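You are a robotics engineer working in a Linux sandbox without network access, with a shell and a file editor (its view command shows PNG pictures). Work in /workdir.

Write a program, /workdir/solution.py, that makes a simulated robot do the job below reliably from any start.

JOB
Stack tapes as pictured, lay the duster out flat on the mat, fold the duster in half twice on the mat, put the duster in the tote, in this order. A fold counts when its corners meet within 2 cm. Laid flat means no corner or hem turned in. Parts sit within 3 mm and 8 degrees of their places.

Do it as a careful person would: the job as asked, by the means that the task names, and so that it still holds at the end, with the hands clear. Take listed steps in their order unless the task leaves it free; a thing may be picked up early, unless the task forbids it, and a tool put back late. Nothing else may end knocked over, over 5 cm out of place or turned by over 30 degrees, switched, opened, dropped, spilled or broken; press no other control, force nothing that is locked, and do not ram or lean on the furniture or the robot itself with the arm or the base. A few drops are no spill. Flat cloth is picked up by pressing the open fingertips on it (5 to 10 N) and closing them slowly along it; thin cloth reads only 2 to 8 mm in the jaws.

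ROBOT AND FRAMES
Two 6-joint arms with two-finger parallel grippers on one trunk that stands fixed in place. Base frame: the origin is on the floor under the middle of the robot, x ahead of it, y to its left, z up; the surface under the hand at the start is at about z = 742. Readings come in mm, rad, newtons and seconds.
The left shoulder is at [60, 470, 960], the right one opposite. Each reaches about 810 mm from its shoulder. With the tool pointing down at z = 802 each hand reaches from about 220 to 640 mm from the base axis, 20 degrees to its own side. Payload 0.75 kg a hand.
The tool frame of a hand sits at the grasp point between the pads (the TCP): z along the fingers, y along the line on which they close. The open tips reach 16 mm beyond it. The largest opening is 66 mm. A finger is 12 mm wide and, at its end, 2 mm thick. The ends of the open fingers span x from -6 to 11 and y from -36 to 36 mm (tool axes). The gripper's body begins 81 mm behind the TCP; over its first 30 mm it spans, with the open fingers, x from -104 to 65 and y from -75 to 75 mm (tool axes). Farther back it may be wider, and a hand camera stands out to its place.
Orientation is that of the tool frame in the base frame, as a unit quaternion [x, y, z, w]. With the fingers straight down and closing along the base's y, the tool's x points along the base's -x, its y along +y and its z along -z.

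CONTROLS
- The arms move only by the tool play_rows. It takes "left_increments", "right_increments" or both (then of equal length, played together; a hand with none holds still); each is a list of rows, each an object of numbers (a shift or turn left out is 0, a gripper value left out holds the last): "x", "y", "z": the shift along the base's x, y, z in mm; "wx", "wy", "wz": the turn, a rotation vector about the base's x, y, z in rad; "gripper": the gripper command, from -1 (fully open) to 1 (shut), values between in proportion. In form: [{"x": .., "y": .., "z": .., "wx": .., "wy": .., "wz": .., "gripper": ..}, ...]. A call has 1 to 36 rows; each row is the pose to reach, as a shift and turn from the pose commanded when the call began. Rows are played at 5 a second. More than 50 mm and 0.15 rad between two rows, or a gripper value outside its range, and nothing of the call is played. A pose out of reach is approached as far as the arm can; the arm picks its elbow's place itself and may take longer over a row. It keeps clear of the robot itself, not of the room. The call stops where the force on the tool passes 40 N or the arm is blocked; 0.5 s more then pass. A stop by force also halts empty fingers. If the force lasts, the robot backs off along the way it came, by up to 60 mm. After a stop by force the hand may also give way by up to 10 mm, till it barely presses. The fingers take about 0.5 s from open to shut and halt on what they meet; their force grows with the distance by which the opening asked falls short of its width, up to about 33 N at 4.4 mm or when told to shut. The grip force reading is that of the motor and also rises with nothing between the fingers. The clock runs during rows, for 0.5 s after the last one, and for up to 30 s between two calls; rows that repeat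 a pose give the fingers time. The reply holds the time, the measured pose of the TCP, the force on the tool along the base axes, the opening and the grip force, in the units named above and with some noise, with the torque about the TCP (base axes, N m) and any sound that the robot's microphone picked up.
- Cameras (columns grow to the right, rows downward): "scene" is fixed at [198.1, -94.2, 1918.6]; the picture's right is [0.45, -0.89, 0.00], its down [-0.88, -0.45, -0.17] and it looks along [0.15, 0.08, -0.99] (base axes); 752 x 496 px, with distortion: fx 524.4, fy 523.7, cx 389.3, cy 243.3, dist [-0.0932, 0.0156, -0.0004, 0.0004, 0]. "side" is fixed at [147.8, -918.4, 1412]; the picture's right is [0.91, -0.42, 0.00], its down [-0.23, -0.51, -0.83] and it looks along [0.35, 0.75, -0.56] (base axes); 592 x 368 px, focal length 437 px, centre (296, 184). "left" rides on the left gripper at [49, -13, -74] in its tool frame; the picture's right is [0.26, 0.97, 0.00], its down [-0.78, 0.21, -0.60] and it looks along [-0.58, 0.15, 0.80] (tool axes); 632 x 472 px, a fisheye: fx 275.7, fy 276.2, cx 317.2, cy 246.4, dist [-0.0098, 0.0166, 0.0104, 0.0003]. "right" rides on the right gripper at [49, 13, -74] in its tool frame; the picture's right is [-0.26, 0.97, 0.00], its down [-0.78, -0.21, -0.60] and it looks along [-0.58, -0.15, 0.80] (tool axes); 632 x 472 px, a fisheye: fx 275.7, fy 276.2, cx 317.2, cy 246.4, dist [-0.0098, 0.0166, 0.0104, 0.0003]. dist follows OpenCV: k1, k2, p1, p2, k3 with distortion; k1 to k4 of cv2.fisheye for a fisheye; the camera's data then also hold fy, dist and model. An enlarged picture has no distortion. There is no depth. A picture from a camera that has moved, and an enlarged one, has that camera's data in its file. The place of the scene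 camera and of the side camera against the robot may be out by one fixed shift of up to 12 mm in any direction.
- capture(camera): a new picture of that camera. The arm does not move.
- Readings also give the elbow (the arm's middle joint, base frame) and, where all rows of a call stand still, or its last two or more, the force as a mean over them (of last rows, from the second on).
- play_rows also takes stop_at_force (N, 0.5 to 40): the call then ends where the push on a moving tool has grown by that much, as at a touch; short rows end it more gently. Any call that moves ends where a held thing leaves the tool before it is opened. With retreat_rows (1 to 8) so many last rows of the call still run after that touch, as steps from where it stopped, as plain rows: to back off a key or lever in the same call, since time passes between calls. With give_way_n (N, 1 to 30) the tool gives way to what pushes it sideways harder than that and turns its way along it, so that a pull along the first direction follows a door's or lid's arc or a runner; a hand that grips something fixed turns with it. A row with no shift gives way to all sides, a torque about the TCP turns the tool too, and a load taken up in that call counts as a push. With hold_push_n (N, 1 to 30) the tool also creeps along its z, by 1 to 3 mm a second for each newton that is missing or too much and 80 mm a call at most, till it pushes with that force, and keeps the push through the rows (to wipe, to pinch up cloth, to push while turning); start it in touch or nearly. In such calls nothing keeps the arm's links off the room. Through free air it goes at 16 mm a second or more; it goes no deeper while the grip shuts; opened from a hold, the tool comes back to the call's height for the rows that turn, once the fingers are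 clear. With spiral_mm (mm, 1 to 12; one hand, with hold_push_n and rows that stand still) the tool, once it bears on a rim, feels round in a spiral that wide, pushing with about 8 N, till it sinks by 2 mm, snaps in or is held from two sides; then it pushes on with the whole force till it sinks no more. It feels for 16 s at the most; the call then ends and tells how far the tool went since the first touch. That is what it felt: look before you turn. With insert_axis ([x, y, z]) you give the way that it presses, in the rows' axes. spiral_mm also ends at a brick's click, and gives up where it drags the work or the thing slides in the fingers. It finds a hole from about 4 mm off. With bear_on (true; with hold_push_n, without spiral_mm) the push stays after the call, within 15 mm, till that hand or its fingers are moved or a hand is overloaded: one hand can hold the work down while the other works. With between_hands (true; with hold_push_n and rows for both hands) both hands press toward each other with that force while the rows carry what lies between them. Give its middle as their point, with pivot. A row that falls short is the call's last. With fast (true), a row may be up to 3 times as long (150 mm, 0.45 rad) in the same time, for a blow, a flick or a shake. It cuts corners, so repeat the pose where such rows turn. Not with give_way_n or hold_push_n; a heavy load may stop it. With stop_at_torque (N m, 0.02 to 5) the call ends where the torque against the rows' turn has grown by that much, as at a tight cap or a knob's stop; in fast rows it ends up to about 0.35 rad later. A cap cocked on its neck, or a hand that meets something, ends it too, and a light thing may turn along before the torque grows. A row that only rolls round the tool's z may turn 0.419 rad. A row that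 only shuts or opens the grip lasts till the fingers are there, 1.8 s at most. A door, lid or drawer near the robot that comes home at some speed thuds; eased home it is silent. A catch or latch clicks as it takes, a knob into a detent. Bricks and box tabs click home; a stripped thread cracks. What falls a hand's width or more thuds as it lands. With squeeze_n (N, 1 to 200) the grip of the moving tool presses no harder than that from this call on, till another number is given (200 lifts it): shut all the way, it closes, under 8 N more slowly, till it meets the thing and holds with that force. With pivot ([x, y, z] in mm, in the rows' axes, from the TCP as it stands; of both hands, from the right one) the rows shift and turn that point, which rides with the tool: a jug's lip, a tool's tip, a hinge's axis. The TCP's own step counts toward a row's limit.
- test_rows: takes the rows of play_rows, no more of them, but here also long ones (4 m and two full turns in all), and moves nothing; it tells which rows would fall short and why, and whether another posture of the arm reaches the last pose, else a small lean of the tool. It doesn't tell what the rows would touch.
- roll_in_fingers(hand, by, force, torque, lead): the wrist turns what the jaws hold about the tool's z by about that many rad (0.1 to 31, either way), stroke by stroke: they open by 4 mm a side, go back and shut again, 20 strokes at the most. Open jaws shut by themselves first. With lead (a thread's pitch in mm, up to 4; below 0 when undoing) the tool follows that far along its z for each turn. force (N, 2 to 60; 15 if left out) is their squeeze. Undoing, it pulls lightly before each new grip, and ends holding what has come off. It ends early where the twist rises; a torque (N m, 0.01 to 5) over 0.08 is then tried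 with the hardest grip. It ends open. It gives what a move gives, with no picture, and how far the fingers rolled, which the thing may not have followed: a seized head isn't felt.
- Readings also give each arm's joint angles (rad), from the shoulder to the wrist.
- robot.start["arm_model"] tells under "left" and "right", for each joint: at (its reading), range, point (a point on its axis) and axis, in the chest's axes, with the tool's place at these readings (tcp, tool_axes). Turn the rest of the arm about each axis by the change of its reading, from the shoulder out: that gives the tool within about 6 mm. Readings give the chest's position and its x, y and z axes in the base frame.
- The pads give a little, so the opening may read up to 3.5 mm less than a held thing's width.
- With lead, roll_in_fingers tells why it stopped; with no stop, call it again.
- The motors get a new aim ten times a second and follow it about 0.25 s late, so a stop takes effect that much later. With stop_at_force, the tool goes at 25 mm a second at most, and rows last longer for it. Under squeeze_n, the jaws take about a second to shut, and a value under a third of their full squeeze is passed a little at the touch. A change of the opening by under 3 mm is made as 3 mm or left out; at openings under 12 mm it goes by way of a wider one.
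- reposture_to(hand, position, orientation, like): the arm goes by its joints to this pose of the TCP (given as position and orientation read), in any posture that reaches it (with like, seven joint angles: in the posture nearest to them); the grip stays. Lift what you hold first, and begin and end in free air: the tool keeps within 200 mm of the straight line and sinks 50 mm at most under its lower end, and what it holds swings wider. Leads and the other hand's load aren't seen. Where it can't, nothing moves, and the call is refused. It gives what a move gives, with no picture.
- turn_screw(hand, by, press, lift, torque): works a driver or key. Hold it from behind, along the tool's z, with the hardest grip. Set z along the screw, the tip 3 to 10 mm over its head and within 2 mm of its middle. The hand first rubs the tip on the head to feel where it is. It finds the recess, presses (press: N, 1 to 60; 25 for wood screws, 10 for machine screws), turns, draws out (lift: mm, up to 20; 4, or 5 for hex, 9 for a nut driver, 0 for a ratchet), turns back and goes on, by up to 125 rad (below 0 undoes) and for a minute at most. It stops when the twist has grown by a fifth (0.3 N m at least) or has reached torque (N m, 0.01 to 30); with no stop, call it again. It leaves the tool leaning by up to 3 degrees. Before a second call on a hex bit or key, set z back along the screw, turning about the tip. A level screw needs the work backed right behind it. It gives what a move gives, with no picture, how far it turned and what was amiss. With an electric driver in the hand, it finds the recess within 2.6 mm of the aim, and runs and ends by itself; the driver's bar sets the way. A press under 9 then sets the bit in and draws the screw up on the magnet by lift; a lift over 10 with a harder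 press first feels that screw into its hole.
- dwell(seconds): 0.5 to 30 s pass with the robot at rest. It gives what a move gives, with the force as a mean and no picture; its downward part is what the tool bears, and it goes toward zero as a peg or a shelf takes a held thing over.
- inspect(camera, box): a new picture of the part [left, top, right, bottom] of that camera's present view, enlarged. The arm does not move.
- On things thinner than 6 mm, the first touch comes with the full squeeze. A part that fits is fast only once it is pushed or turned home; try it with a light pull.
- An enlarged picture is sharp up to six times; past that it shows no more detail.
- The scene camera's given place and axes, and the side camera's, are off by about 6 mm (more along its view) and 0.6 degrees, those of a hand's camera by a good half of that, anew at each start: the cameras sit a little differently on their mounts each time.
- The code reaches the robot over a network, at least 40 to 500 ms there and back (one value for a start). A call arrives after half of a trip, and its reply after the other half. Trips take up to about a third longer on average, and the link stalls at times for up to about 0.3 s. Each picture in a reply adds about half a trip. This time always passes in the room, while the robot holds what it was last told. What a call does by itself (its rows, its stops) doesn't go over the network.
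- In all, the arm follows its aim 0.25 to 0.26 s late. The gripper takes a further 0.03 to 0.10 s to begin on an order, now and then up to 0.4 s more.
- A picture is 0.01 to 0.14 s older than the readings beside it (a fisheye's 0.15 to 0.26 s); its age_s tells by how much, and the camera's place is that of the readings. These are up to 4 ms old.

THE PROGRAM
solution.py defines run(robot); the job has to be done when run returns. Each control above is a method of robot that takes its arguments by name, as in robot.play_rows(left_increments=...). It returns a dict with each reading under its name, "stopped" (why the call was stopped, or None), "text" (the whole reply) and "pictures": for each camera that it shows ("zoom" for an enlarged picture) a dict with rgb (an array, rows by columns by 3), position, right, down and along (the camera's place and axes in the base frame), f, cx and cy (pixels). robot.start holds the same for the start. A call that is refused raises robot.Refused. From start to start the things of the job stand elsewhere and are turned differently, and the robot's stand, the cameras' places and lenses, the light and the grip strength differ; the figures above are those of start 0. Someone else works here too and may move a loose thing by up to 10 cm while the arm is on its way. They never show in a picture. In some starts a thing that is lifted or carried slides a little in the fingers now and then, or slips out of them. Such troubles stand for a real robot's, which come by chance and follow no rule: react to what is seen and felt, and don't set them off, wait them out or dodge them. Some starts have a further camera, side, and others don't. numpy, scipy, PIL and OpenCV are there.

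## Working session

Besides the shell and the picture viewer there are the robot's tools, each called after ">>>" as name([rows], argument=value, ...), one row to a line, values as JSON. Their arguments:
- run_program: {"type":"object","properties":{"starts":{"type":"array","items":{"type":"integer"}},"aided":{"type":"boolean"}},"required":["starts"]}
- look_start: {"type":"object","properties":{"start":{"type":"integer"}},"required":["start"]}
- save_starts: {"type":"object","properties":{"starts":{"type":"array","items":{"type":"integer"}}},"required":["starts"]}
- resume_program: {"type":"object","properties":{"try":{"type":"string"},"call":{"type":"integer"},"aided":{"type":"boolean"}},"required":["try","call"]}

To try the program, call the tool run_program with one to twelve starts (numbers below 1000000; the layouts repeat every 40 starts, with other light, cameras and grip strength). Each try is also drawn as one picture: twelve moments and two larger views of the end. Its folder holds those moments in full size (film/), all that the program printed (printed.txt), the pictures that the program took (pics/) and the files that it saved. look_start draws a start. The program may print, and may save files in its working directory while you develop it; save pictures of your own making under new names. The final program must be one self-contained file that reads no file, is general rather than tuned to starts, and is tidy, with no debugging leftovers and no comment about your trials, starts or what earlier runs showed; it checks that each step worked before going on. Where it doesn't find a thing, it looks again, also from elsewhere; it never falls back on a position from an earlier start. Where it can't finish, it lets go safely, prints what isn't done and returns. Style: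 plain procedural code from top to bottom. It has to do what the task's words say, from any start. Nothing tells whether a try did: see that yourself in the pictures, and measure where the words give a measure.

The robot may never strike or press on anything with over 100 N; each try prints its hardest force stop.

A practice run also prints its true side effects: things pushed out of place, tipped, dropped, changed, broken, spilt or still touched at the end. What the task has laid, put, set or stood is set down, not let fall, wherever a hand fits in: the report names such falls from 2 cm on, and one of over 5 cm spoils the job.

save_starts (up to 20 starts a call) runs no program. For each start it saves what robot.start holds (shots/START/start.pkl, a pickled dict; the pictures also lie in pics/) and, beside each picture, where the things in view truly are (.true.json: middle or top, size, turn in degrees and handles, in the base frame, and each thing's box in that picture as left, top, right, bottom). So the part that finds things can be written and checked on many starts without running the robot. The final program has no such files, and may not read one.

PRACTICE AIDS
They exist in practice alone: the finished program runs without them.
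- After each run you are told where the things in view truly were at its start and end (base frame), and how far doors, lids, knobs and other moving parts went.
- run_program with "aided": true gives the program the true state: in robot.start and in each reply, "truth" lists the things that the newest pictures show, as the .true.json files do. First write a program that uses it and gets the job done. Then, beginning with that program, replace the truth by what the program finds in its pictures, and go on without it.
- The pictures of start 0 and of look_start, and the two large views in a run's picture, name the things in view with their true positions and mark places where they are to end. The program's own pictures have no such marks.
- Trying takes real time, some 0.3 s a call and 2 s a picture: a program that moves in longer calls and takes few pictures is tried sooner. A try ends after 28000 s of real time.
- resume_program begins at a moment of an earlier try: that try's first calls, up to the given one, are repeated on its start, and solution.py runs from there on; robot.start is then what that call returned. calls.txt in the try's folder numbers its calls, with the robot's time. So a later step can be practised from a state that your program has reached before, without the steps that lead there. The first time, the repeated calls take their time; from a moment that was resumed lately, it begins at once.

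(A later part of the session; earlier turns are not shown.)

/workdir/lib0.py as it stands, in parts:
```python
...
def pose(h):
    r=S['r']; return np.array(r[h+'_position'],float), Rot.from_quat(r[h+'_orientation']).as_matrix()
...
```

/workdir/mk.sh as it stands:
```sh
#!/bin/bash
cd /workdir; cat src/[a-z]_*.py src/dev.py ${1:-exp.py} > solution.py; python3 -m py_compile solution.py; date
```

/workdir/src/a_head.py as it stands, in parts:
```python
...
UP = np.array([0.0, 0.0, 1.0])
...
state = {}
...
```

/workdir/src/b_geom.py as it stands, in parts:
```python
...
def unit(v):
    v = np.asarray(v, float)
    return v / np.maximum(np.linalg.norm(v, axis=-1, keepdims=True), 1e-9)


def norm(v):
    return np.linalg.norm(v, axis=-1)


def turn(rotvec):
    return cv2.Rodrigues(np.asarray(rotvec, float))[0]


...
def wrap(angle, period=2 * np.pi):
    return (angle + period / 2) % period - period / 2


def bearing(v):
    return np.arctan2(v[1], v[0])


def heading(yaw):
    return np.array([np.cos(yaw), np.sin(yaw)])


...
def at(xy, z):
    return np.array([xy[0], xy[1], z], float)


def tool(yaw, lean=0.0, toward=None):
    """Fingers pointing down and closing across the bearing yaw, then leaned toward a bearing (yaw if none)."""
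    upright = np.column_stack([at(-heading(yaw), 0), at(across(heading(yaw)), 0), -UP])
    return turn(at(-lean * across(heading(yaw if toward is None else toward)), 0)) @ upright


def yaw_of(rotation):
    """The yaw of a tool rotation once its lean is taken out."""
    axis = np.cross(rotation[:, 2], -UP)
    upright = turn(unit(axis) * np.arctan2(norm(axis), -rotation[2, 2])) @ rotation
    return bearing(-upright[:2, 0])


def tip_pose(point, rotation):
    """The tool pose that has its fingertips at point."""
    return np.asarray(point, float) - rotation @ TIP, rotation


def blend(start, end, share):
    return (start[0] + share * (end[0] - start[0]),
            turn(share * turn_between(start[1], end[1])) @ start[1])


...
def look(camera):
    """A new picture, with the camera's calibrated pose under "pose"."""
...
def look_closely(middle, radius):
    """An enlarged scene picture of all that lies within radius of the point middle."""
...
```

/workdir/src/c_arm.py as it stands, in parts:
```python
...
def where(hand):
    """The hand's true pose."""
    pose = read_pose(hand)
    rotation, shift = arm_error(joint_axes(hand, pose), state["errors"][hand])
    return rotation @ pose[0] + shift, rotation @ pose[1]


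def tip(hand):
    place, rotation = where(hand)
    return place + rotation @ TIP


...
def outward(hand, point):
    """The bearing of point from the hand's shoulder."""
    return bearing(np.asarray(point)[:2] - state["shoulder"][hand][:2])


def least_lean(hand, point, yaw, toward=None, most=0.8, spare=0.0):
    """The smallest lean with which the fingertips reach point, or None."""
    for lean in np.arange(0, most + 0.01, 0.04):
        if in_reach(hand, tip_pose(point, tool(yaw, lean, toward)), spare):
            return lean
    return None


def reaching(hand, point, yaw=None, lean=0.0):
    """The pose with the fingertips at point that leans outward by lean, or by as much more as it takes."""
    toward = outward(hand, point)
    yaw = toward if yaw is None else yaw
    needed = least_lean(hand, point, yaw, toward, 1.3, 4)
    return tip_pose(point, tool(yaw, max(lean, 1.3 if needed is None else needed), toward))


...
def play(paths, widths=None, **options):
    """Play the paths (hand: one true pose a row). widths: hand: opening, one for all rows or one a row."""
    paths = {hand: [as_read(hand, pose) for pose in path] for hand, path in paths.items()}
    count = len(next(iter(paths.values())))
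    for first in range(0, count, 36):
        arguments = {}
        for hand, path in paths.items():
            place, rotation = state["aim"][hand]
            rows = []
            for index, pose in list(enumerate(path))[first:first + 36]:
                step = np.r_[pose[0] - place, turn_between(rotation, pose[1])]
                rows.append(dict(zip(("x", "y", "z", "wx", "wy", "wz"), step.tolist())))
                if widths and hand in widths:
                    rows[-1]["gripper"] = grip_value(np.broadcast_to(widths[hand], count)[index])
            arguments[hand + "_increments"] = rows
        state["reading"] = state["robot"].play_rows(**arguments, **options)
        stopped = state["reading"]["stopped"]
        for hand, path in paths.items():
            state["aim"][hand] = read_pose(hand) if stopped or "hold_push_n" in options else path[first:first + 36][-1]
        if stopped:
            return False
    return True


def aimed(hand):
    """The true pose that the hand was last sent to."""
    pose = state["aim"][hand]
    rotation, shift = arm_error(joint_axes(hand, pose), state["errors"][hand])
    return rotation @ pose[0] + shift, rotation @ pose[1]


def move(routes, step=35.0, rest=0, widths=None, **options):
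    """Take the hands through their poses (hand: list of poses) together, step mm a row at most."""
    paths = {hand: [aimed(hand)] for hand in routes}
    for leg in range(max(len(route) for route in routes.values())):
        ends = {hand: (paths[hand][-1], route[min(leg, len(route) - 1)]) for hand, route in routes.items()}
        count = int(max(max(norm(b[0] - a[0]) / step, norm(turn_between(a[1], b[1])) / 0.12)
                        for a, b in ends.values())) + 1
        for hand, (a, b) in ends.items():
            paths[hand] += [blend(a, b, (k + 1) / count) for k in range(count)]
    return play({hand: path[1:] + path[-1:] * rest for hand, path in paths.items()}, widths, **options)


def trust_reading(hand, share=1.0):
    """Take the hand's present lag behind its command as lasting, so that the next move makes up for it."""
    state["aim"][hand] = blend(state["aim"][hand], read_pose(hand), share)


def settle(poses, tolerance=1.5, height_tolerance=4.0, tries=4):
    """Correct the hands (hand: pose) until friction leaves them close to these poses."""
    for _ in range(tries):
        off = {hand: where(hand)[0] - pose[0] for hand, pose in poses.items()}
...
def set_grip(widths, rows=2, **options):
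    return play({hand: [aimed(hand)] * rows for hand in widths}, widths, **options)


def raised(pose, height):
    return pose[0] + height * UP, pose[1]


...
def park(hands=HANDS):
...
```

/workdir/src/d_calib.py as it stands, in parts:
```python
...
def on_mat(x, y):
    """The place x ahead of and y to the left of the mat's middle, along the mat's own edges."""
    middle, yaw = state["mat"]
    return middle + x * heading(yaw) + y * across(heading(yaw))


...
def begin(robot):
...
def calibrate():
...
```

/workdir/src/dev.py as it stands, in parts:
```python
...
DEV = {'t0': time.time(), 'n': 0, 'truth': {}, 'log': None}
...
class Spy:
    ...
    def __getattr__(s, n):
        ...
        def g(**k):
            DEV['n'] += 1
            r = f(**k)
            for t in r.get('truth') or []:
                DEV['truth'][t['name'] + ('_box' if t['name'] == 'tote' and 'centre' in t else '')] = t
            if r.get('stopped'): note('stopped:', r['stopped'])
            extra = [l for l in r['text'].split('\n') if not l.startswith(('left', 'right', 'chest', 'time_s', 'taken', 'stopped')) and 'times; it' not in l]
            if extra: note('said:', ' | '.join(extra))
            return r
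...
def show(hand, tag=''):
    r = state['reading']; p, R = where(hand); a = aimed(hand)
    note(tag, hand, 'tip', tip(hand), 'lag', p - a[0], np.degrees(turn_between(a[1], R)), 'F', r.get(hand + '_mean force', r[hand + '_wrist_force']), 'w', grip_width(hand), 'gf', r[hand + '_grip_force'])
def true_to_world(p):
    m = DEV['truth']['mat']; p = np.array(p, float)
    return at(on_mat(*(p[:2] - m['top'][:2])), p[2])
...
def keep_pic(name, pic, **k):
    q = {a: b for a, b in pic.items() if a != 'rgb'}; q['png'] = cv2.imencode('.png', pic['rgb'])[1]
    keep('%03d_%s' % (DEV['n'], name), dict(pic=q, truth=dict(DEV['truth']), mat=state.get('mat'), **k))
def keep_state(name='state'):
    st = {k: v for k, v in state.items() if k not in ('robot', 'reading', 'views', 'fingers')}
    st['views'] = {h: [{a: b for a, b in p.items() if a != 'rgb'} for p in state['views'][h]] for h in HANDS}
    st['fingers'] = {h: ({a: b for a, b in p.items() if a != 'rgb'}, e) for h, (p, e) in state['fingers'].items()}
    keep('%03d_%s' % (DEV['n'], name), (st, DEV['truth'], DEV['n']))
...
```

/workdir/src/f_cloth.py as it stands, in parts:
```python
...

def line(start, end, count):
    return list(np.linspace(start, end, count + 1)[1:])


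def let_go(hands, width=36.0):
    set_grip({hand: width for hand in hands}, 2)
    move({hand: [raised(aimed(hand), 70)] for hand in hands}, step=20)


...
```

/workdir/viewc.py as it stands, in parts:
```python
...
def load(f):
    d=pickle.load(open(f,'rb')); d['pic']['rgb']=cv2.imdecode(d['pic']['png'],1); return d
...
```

View /workdir/tmp/m.png

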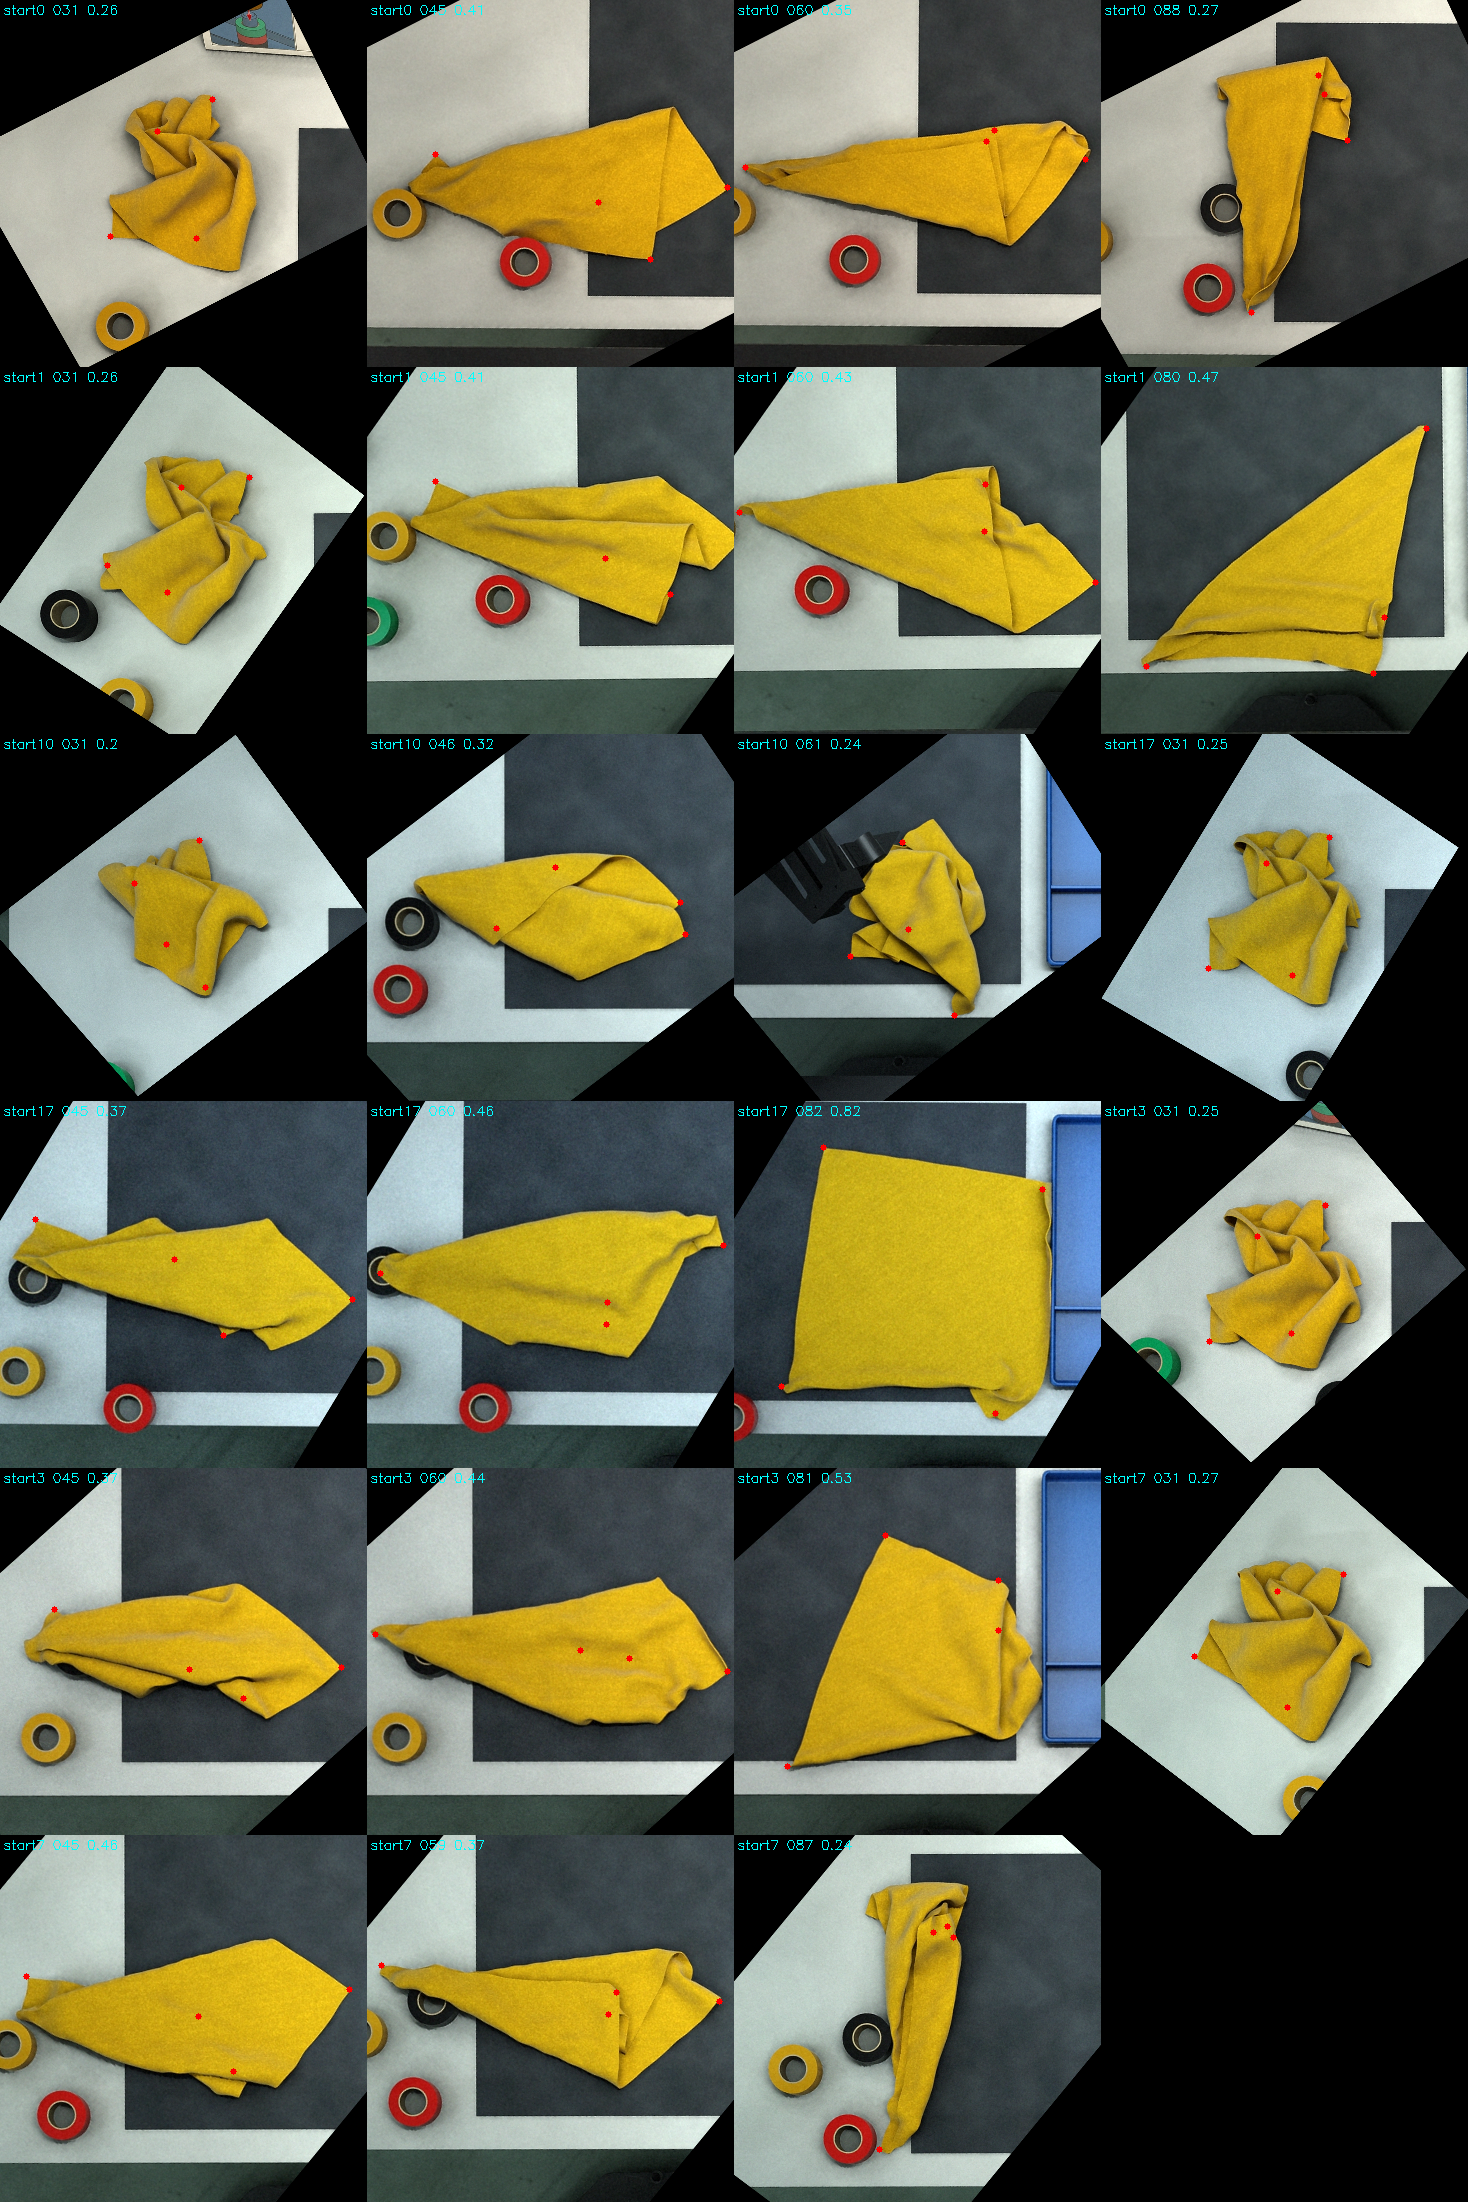

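```bash
cd /workdir && cut -c1-230 runs/005_start0/notes.txt | tail -42 | head -24; echo; cut -c1-260 runs/005_start10/notes.txt | tail -12; cat shots/0/pics/*scene.true.json | python3 -c "
import sys,json
d=json.load(sys.stdin)
for t in (d if isinstance(d,list) else d.get('things',d)): print(t)"
```

```text
[31 47s 54r] cloth 24674.0 0.26 [[595.0, 235.0, 741.0], [634.0, 168.0, 754.0], [466.0, 188.0, 741.0], [469.0, 291.0, 741.0]]
[31 47s 54r] lane [ 349.2 -190. ] [389.2 260. ]
[35 54s 63r] near [445.6 151.6] left tip [444.1 154.3 744.5] lag [-0.   1.5 -0.4] [-0.1 -0.2  0. ] F [0.5, -1.0, 3.7] w 29.9 gf 0.1
[36 56s 67r] pressed left tip [445.5 153.4 743. ] lag [0. 0. 0.] [0. 0. 0.] F [-3.22, 2.64, 10.48] w 29.9 gf 0.1
[37 62s 83r] shut left tip [445.2 152.9 743.4] lag [0. 0. 0.] [0. 0. 0.] F [-0.25, 0.23, 9.09] w 3.2 gf 9.0
[38 70s 104r] hangs left tip [ 350.1 -190.4 1130.5] lag [  1.1  -0.7 -11.1] [1.4 0.4 0.2] F [-2.62, 6.5, -1.28] w 2.5 gf 7.0
[39 70s 105r] [[352.0, -197.0, 781.0], [278.0, -198.0, 847.0], [364.0, -205.0, 1069.0], [304.0, -214.0, 936.0]]
[40 76s 123r] down left tip [387.5 260.4 754.2] lag [-1.6  0.3  0.2] [ 0.2  0.1 -0.2] F [1.2, -1.2, 2.4] w 2.5 gf 6.5
[45 82s 136r] cloth 43577.0 0.41 [[369.0, -100.0, 743.0], [284.0, -7.0, 743.0], [410.0, 251.0, 742.0], [352.0, 55.0, 747.0]]
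[49 90s 143r] near [372.6 -79.6] left tip [370.7 -76.9 746.3] lag [-0.9  0.8  1.3] [ 0.4  0.1 -0.2] F [-6.2, 10.8, 4.6] w 29.5 gf 0.0
[50 92s 147r] pressed left tip [372.3 -79.7 746.1] lag [0. 0. 0.] [0. 0. 0.] F [-5.78, 9.95, 7.91] w 29.5 gf 0.9
[51 95s 158r] shut left tip [373.6 -83.6 746.4] lag [0. 0. 0.] [0. 0. 0.] F [1.28, -1.36, 9.36] w 2.2 gf 32.9
[53 104s 193r] hangs left tip [ 348.9 -191.5 1131.8] lag [-0.1 -1.6 -9.7] [ 1.7  0.2 -0.3] F [-1.61, 5.13, -0.27] w 2.2 gf 33.0
[54 104s 194r] [[351.0, -172.0, 1124.0], [390.0, -219.0, 880.0], [389.0, -135.0, 743.0], [399.0, -210.0, 867.0]]
[55 110s 218r] down left tip [387.9 257.9 755. ] lag [-1.1 -2.2  1. ] [ 0.   0.3 -0.3] F [0.3, -0.2, 2.7] w 2.2 gf 32.9
[60 116s 228r] cloth 33646.0 0.35 [[391.0, 274.0, 756.0], [422.0, -15.0, 749.0], [400.0, -134.0, 743.0], [435.0, -25.0, 752.0]]
[64 125s 241r] near [386.2 256.6] left tip [382.9 258.6 744.1] lag [-1.5  0.8 -1. ] [ 0.4  0.1 -0.1] F [-0.8, 0.1, 3.1] w 29.9 gf 0.1
[64 125s 241r] near [332.5  -3.2] right tip [330.6  -5.8 747.7] lag [-0.8 -0.9  2.7] [-0.1  0.4  0.1] F [-6.5, -10.1, 10.0] w 30.2 gf 1.2
[65 127s 248r] pressed left tip [384.2 257.9 742.7] lag [0. 0. 0.] [0. 0. 0.] F [-3.25, 2.41, 10.58] w 29.5 gf 0.0
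[65 127s 248r] pressed right tip [330.8  -5.6 747.7] lag [0. 0. 0.] [0. 0. 0.] F [-4.95, -7.89, 8.38] w 30.2 gf 0.6
[66 129s 259r] shut left tip [385.4 256.5 742.7] lag [0. 0. 0.] [0. 0. 0.] F [-0.4, 0.87, 9.15] w 2.5 gf 32.9
[66 129s 259r] shut right tip [332.5  -4.2 747.1] lag [0. 0. 0.] [0. 0. 0.] F [-2.69, -4.16, 8.7] w 0.0 gf 25.9
[67 134s 276r] span 266 256.8 pull 0.3 -0.1 2.5 0.0
[68 136s 279r] span 278 267.4 pull -0.3 0.2 2.5 0.0

[37 73s 90r] shut left tip [672.3 436.4 744.3] lag [0. 0. 0.] [0. 0. 0.] F [-7.06, 0.86, 9.04] w 0.9 gf 22.1
[39 82s 122r] hangs left tip [ 389.6 -161.2 1128.5] lag [  1.3  -1.4 -13.2] [1.1 0.4 0.1] F [-5.44, 9.21, -2.81] w 0.5 gf 21.7
[40 82s 124r] [[444.0, -192.0, 1002.0], [351.0, -154.0, 830.0], [353.0, -217.0, 864.0], [384.0, -108.0, 1068.0]]
[41 88s 144r] down left tip [431.1 288.5 754.6] lag [ 2.8 -1.5  0.6] [-0.1 -0.3 -0.1] F [1.0, -0.8, 2.5] w 0.4 gf 21.9
[46 94s 152r] cloth 31410.0 0.32 [[446.0, 119.0, 743.0], [366.0, -37.0, 743.0], [404.0, -31.0, 743.0], [373.0, 189.0, 741.0]]
[50 104s 159r] near [373.3 -17.2] left tip [373.  -14.4 745.8] lag [0.6 1.  0.7] [ 0.2 -0.1 -0. ] F [1.2, -1.1, 3.5] w 29.7 gf 0.1
[51 106s 163r] pressed left tip [373.2 -14.5 745.4] lag [0. 0. 0.] [0. 0. 0.] F [-2.87, 4.25, 8.57] w 29.3 gf 0.2
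[52 112s 174r] shut left tip [374.9 -15.9 745.1] lag [0. 0. 0.] [0. 0. 0.] F [0.64, -0.58, 9.18] w 4.9 gf 3.7
[54 120s 191r] hangs left tip [ 382.2  -91.  1132.7] lag [-9.3 66.  -5.1] [-1.4 40.5 26.1] F [2.64, -4.07, 4.1] w 1.8 gf 22.0
[55 120s 193r] [[371.0, -109.0, 871.0], [384.0, -96.0, 1105.0], [321.0, -26.0, 896.0], [447.0, -88.0, 834.0]]
[56 121s 197r] down left tip [ 379.6  -64.5 1108. ] lag [ -57.1 -348.   347.8] [-37.1  -6.6  44.7] F [-7.7, 12.4, -8.2] w 1.8 gf 22.1
[61 126s 207r] cloth 22164.0 0.24 [[343.0, -65.0, 743.0], [240.0, -120.0, 741.0], [311.0, 5.0, 743.0], [447.0, -57.0, 752.0]]
{'name': 'black tape roll', 'centre': [372.0, 129.0, 749.0], 'size': [58.0, 58.0, 19.0], 'yaw': 34.0, 'tilt': 0, 'foot_top_z': [740.0, 759.0], 'box': [325, 206, 352, 233]}
{'name': 'red tape roll', 'centre': [277.0, 145.0, 749.0], 'size': [58.0, 58.0, 19.0], 'yaw': 92.0, 'tilt': 0, 'foot_top_z': [740.0, 759.0], 'box': [300, 240, 326, 266]}
{'name': 'green tape roll', 'centre': [330.0, 399.0, 749.0], 'size': [58.0, 58.0, 19.0], 'yaw': 91.0, 'tilt': 0, 'foot_top_z': [740.0, 759.0], 'box': [215, 170, 242, 197]}
{'name': 'yellow tape roll', 'centre': [356.0, 279.0, 749.0], 'size': [58.0, 58.0, 19.0], 'yaw': -162.0, 'tilt': 0, 'foot_top_z': [740.0, 759.0], 'box': [265, 183, 292, 210]}
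{'name': 'duster', 'centre': [538.0, 201.0, 758.0], 'corners': [[429.0, 141.0, 745.0], [550.0, 126.0, 773.0], [628.0, 246.0, 743.0], [465.0, 296.0, 741.0]], 'top_z': 804.0, 'own_corners': [[592.0, 240.0, 741.0], [631.0, 174.0, 754.0], [463.0, 193.0, 741.0], [465.0, 296.0, 741.0]], 'lies_open': 0.26, 'box': [296, 105, 376, 196]}
{'name': 'mat', 'top': [418.0, -118.0, 742.0], 'size': [380.0, 360.0], 'yaw': -90.0}
{'name': 'tote', 'top': [463.0, -453.0, 744.0], 'size': [220.0, 220.0], 'yaw': -90.0}
```

View /workdir/start0/pics/000_scene.png

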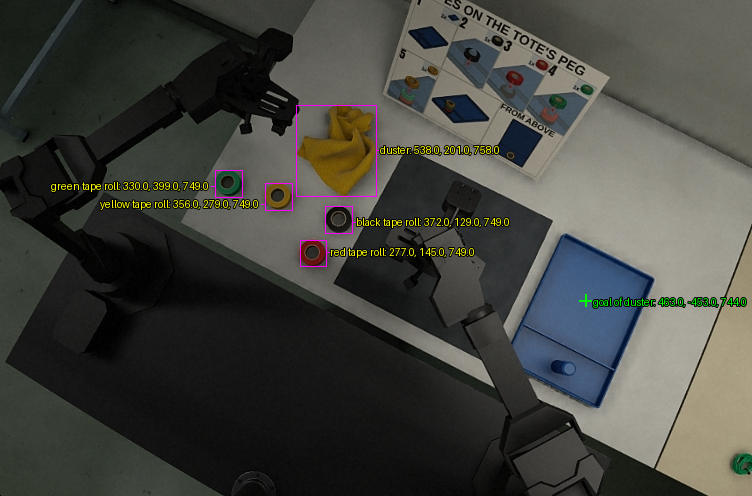

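```bash
cd /workdir && python3 -c "
import pickle
s=pickle.load(open('shots/10/start.pkl','rb'))
for h in ('left','right'):
    m=s['arm_model'][h]
    for k in m: print(h,k,m[k])
"; ls runs/005_start10; sed -n 50,58p runs/005_start10/calls.txt | cut -c1-600
```

```text
left at [0.41644, -0.17698, 0.0, 1.94849, -0.00087, 1.3844, 0.41452]
left range [[-3.05433, 3.05433], [-1.81514, 1.22173], [0.0, 0.0], [0.03491, 3.10669], [-3.05433, 3.05433], [-1.8326, 2.19911], [-3.05433, 3.05433]]
left point [[60.0, 470.0, -48.0], [60.0, 470.0, 0.0], [60.0, 470.0, 0.0], [65.3, 467.7, 305.8], [244.5, 388.4, 265.9], [334.1, 348.7, 246.0], [332.8, 349.4, 141.3]]
left axis [[0.0, 0.0, -1.0], [0.4045, 0.9145, 0.0], [0.0, 0.0, 0.0], [0.4045, 0.9145, 0.0], [-0.8962, 0.3964, 0.1993], [0.4047, 0.9145, 0.0009], [0.0127, -0.0066, 0.9999]]
left slides [False, False, False, False, False, False, False]
left tcp [331.7, 350.1, 46.3]
left tool_axes [[-0.9999, 0.0013, 0.0119], [0.0013, 1.0, 0.0065], [-0.0119, 0.0066, -0.9999]]
right at [0.96429, 0.56077, 0.0, 0.9444, 0.00297, 1.653, 0.95801]
right range [[-3.05433, 3.05433], [-1.81514, 1.22173], [0.0, 0.0], [0.03491, 3.10669], [-3.05433, 3.05433], [-1.8326, 2.19911], [-3.05433, 3.05433]]
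right point [[60.0, -470.0, -48.1], [60.0, -470.0, 0.0], [60.0, -470.0, 0.0], [179.7, -297.5, 222.4], [293.5, -133.5, 235.5], [350.3, -51.5, 242.0], [349.1, -52.8, 137.3]]
right axis [[0.0, 0.0, 1.0], [-0.8216, 0.57, 0.0], [0.0, 0.0, 0.0], [-0.8216, 0.57, 0.0], [0.5688, 0.8199, 0.0655], [-0.8217, 0.5699, 0.003], [-0.012, -0.012, -0.9999]]
right slides [False, False, False, False, False, False, False]
right tcp [348.0, -53.9, 42.3]
right tool_axes [[-0.9999, -0.0056, 0.0112], [-0.0058, 0.9999, -0.0119], [-0.0112, -0.012, -0.9999]]
029_state.pkl
031_cloth.pkl
043_state.pkl
046_cloth.pkl
058_state.pkl
061_cloth.pkl
calls.txt
film
film.png
notes.txt
pics
printed.txt
solution.py
50 103.6 s play_rows
51 105.6 s play_rows
52 112.5 s play_rows
53 118.4 s play_rows
54 119.6 s play_rows
55 119.8 s capture
56 121.4 s play_rows
57 122.9 s play_rows
58 124.3 s play_rows
```

```bash
cd /workdir && cat runs/005_start10/printed.txt | tail -20; ls runs/005_start10/film runs/005_start10/pics | head -70; cat runs/005_start10/calls.txt | tail -8
```

```text
Traceback (most recent call last):
  File "solution.py", line 790, in run
    j=max(ok,key=lambda j:abs((o[j]-o[i])@across(axis)))
ValueError: max() iterable argument is empty
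runs/005_start10/film:
00_0s.png
01_11s.png
02_25s.png
03_46s.png
04_55s.png
05_66s.png
06_81s.png
07_88s.png
08_95s.png
09_113s.png
10_120s.png
11_127s.png

runs/005_start10/pics:
000_left.json
000_left.png
000_right.json
000_right.png
000_scene.json
000_scene.png
000_side.json
000_side.png
002_scene.json
002_scene.png
003_zoom.json
003_zoom.png
005_left.json
005_left.png
008_left.json
008_left.png
010_left.json
010_left.png
013_left.json
013_left.png
015_left.json
015_left.png
018_left.json
018_left.png
022_right.json
022_right.png
024_right.json
024_right.png
027_right.json
027_right.png
029_right.json
029_right.png
032_right.json
032_right.png
034_right.json
034_right.png
037_scene.json
037_scene.png
038_zoom.json
038_zoom.png
051_scene.json
051_scene.png
058_scene.json
058_scene.png
059_zoom.json
059_zoom.png
072_scene.json
072_scene.png
077_scene.json
077_scene.png
078_zoom.json
078_zoom.png
54 119.6 s play_rows
55 119.8 s capture
56 121.4 s play_rows
57 122.9 s play_rows
58 124.3 s play_rows
59 125.8 s play_rows
60 126.0 s capture
61 126.5 s inspect
```

View /workdir/runs/005_start10/film.png

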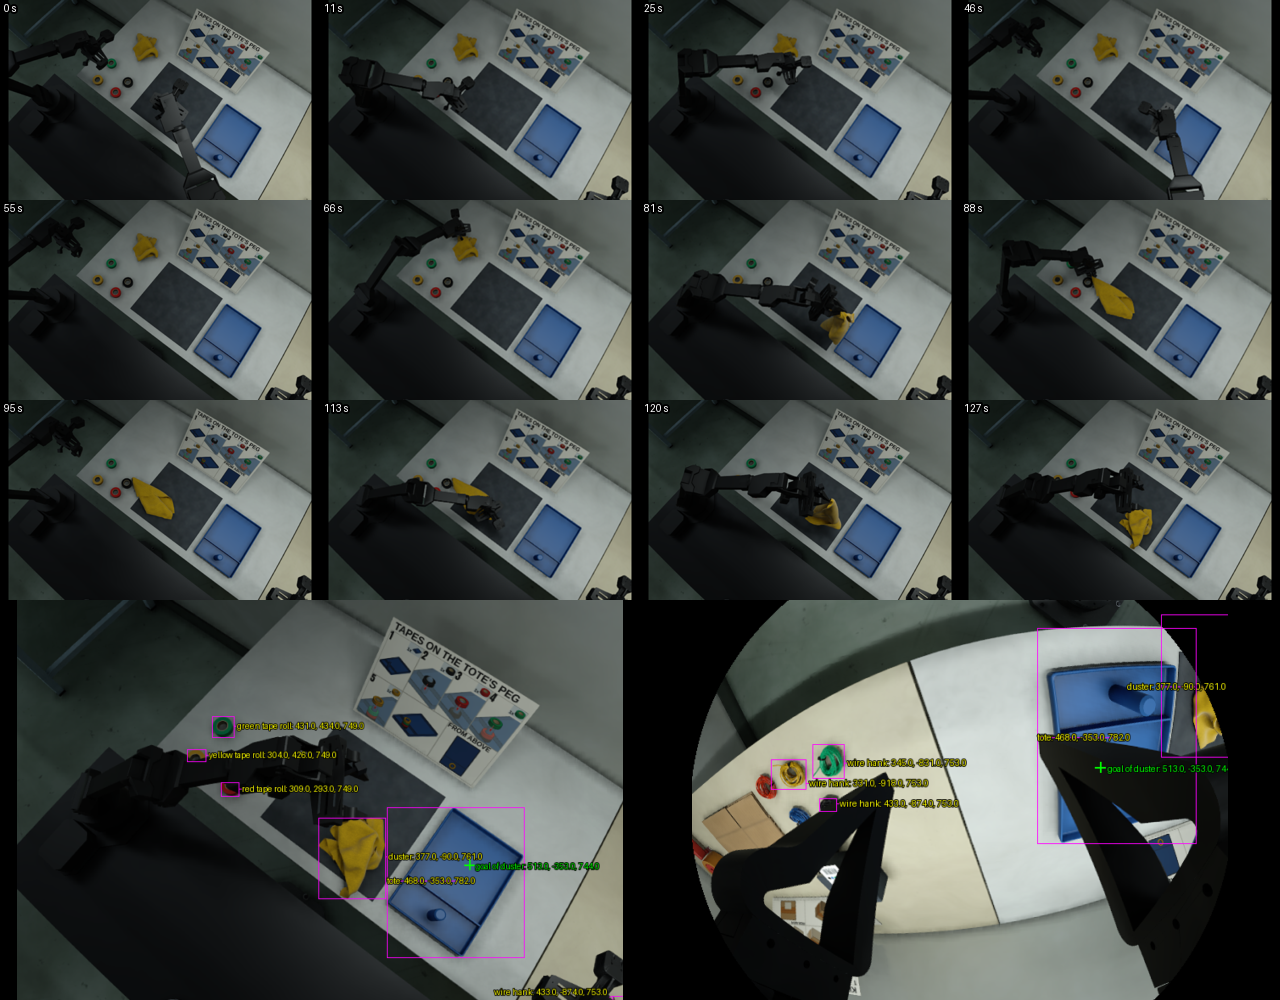

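```bash
cd /workdir && cat > e2.py <<'E'
def run(robot):
    print(robot.start['text']); print(robot.start['stopped'])
    r=robot.play_rows(left_increments=[dict(z=-10*k,y=10*k) for k in range(1,6)]); print(r['text'])
E
./mk.sh e2.py
```

```text
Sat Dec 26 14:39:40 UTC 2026
```

>>> resume_program(try="005_start10", call=54)

```text
start 10: the program ran to its end; ended at 121 s after 1 calls; force stops 0; side effects: duster is still touched; picture: runs/006_start10/film.png
truly, at the start (base frame, mm): black tape roll middle [398.0, 278.0, 749.0], turned 87.0 degrees; red tape roll middle [309.0, 293.0, 749.0], turned -79.0 degrees; green tape roll middle [431.0, 434.0, 749.0], turned -51.0 degrees; yellow tape roll middle [304.0, 426.0, 749.0], turned 30.0 degrees; duster middle [642.0, 344.0, 761.0], its own corners [[677.0, 403.0, 741.0], [728.0, 325.0, 747.0], [552.0, 318.0, 741.0], [603.0, 365.0, 741.0]], 20% lying open; mat top [468.0, -18.0, 742.0], turned -90.0 degrees; tote top [513.0, -353.0, 744.0], turned -90.0 degrees; tote middle [468.0, -353.0, 782.0], turned -90.0 degrees
truly, at the end (base frame, mm): black tape roll middle [389.0, 279.0, 749.0], turned 93.0 degrees; red tape roll middle [309.0, 293.0, 749.0], turned -79.0 degrees; green tape roll middle [431.0, 434.0, 749.0], turned -51.0 degrees; yellow tape roll middle [304.0, 426.0, 749.0], turned 30.0 degrees; duster middle [397.0, -96.0, 929.0], its own corners [[376.0, -107.0, 841.0], [391.0, -96.0, 1075.0], [321.0, -24.0, 868.0], [448.0, -78.0, 803.0]], 15% lying open; mat top [468.0, -18.0, 742.0], turned -90.0 degrees; tote top [513.0, -353.0, 744.0], turned -90.0 degrees; wire hank middle [345.0, -831.0, 753.0], turned 90.0 degrees; tote middle [468.0, -353.0, 782.0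], turned -90.0 degrees; wire hank middle [433.0, -874.0, 753.0], turned 90.0 degrees; wire hank middle [331.0, -918.0, 753.0], turned 90.0 degrees
time_s: 119.6
left_position: [381.6, -83.9, 1146.7]
left_orientation: [0.819, -0.393, 0.332, 0.253]
left_wrist_force: [1.4, -3.0, 2.6]
left_mean force: [2.23, -4.39, 3.82]
left_wrist_torque: [0.05, 0.28, 0.12]
left_grip_width: 1.8
left_grip_force: 22.3
left_joint angles: [1.028, 0.527, 0.0, 0.749, 0.063, 1.007, -3.018]
left_elbow: [164.0, 297.0, 1189.9]
right_position: [313.7, -581.5, 998.9]
right_orientation: [0.053, 0.997, 0.047, -0.002]
right_wrist_force: [0.2, -0.3, -0.3]
right_mean force: [0.82, -0.05, -0.33]
right_wrist_torque: [0.0, 0.01, -0.04]
right_grip_width: 66.1
right_grip_force: 0.0
right_joint angles: [-0.475, -0.218, 0.0, 2.019, 0.086, 1.386, -0.389]
right_elbow: [54.3, -467.0, 1266.0]
left joints allow a turn about the tool's z of: [0.0, -6.109]
chest position: [0.0, 0.0, 960.0]
chest axes: [[1.0, 0.0, 0.0], [0.0, 1.0, 0.0], [0.0, 0.0, 1.0]]
None
time_s: 120.7
left_position: [378.7, -75.8, 1116.4]
left_orientation: [0.826, -0.393, 0.323, 0.243]
left_wrist_force: [6.9, -13.7, 4.9]
left_wrist_torque: [0.02, 0.25, 0.12]
left_grip_width: 1.8
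left_grip_force: 22.0
left_joint angles: [1.028, 0.469, 0.0, 0.934, 0.058, 0.908, -3.018]
left_elbow: [158.1, 307.9, 1201.0]
left hand out of reach, approached as far as the arm can: row 2 (row 2: joint 6 at its end (1 is at the shoulder); short by 8.0 mm and 0.017 rad)
right_position: [313.7, -581.5, 998.9]
right_orientation: [0.053, 0.997, 0.047, -0.002]
right_wrist_force: [0.0, -0.8, 0.0]
right_wrist_torque: [-0.02, -0.01, -0.03]
right_grip_width: 66.1
right_grip_force: 0.1
right_joint angles: [-0.475, -0.218, 0.0, 2.019, 0.086, 1.386, -0.389]
right_elbow: [54.3, -467.0, 1266.0]
left joints allow a turn about the tool's z of: [0.0, -6.109]
chest position: [0.0, 0.0, 960.0]
chest axes: [[1.0, 0.0, 0.0], [0.0, 1.0, 0.0], [0.0, 0.0, 1.0]]
```

```bash
cd /workdir && python3 - <<'E'
import re
p='src/b_geom.py'; s=open(p).read()
old=s[s.index('def yaw_of'):s.index('def tip_pose')]
new='''def tilt_of(rotation):
    """The rotation vector by which a tool leans from pointing straight down."""
    axis = np.cross(-UP, rotation[:, 2])
    return unit(axis) * np.arctan2(norm(axis), -rotation[2, 2])


def yaw_of(rotation):
    """The yaw of a tool rotation once its lean is taken out."""
    return bearing(-(turn(-tilt_of(rotation)) @ rotation)[:2, 0])


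'''
s=s.replace(old,new); open(p,'w').write(s)
p='src/c_arm.py'; s=open(p).read()
old=s[s.index('def move(routes'):s.index('def trust_reading')]
new='''def move(routes, step=35.0, rest=0, widths=None, **options):
    """Take the hands through their poses (hand: list of poses) together, step mm a row at most.

    The wrist turns the way that keeps it off its end stops."""
    def spelled_out(hand, pose):
        ahead = outward(hand, pose[0])
        return np.r_[pose[0], tilt_of(pose[1]), ahead + wrap(yaw_of(pose[1]) - ahead)]

    paths = {hand: [spelled_out(hand, aimed(hand))] for hand in routes}
    for leg in range(max(len(route) for route in routes.values())):
        ends = {hand: spelled_out(hand, route[min(leg, len(route) - 1)]) for hand, route in routes.items()}
        ways = [ends[hand] - paths[hand][-1] for hand in routes]
        count = int(max(max(norm(way[:3]) / step, norm(way[3:]) / 0.12) for way in ways)) + 1
        for hand in routes:
            paths[hand] += line(paths[hand][-1], ends[hand], count)
    return play({hand: [(row[:3], turn(row[3:6]) @ tool(row[6])) for row in path[1:] + path[-1:] * rest]
                 for hand, path in paths.items()}, widths, **options)


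'''
s=s.replace(old,new)
s=s.replace('''        stopped = state["reading"]["stopped"]
''','''        stopped = state["reading"]["stopped"] or "out of reach" in state["reading"]["text"]
''')
open(p,'w').write(s)
p='src/f_cloth.py'; s=open(p).read()
old=s[s.index('def line(start'):s.index('def let_go')]
s=s.replace(old,''); open(p,'w').write(s)
p='src/b_geom.py'; s=open(p).read()
s=s.replace('def blend(',old+'def blend('); open(p,'w').write(s)
p='src/dev.py'; s=open(p).read()
s=s.replace("if not l.startswith(('left', 'right', 'chest', 'time_s', 'taken', 'stopped')) and 'times; it' not in l]","if not l.startswith(('left_', 'right_', 'chest', 'time_s', 'taken', 'stopped')) and 'times; it' not in l and 'joints allow' not in l]")
open(p,'w').write(s)
E
cat > exp.py <<'E'
def ttape(c): return true_to_world(DEV['truth'][c+' tape roll']['centre'])
def grab(hand,c,lean):
    p=ttape(c); rot=tool(outward(hand,p),lean)
    move({hand:[reaching(hand,at(p,880)),tip_pose(at(p,800),rot)]},rest=2,widths={hand:66})
    keep_pic('over',look(hand),colour=c,hand=hand,at=where(hand))
    for h in (768,p[2]-9.5+5):
        trust_reading(hand); move({hand:[tip_pose(at(p,h),rot)]},step=12,rest=1); show(hand,'desc %s'%p)
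    set_grip({hand:0},3); show(hand,'shut')
    keep_pic('held',look(hand),colour=c,hand=hand,at=where(hand))
    move({hand:[raised(aimed(hand),70)]},step=20,rest=1); show(hand,'up')
    keep_pic('held',look(hand),colour=c,hand=hand,at=where(hand))
    return rot
def put(hand,xy,lean):
    rot=tool(outward(hand,xy),lean)
    move({hand:[tip_pose(at(xy,805),rot)]},step=30)
    for h in (765,746):
        trust_reading(hand); move({hand:[tip_pose(at(xy,h),rot)]},step=12,rest=1); show(hand,'put %s'%xy)
    set_grip({hand:66},2); move({hand:[raised(aimed(hand),80)]},step=20)
def run(robot):
    robot=Spy(robot); begin(robot); calibrate(); keep_state()
    keep_pic('scene',look('scene'))
    keep_pic('tapes',look_closely(at(on_mat(-20,330),750),330))
    keep_pic('tote',look_closely(at(on_mat(0,-335),760),260))
    spot=np.array([on_mat(-130,0)[0],-30.])
    peg=on_mat(-110,-335)
    for dx,h in ((0,880),(45,850),(-45,850)):
        a=outward('right',peg)
        move({'right':[tip_pose(at(peg+dx*heading(a),h),tool(a))]},rest=2); keep_pic('peg',look('right'),at=where('right'))
    park()
    for k,c in enumerate(('black','yellow')):
        look('scene')
        lean=max(least_lean('left',at(q,744),outward('left',q),spare=6) for q in (spot,ttape(c)))
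        grab('left',c,lean); put('left',spot,lean); park(); look('scene')
        grab('right',c,0)
        for dx,h in ((0,880),(45,850),(-45,850)):
            move({'right':[raised(aimed('right'),890-tip('right')[2]),tip_pose(at(peg+dx*heading(a),h),tool(a))]},rest=2); keep_pic('pegheld',look('right'),at=where('right'),colour=c)
        move({'right':[raised(aimed('right'),40),tip_pose(at(on_mat(-60+100*k,-130),880),tool(a))]})
        put('right',on_mat(-60+100*k,-130),least_lean('right',at(on_mat(-60+100*k,-130),744),a)); park()
    keep_pic('tapes',look_closely(at(on_mat(-20,130),750),430))
E
./mk.sh
```

```text
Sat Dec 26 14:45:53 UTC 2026
```

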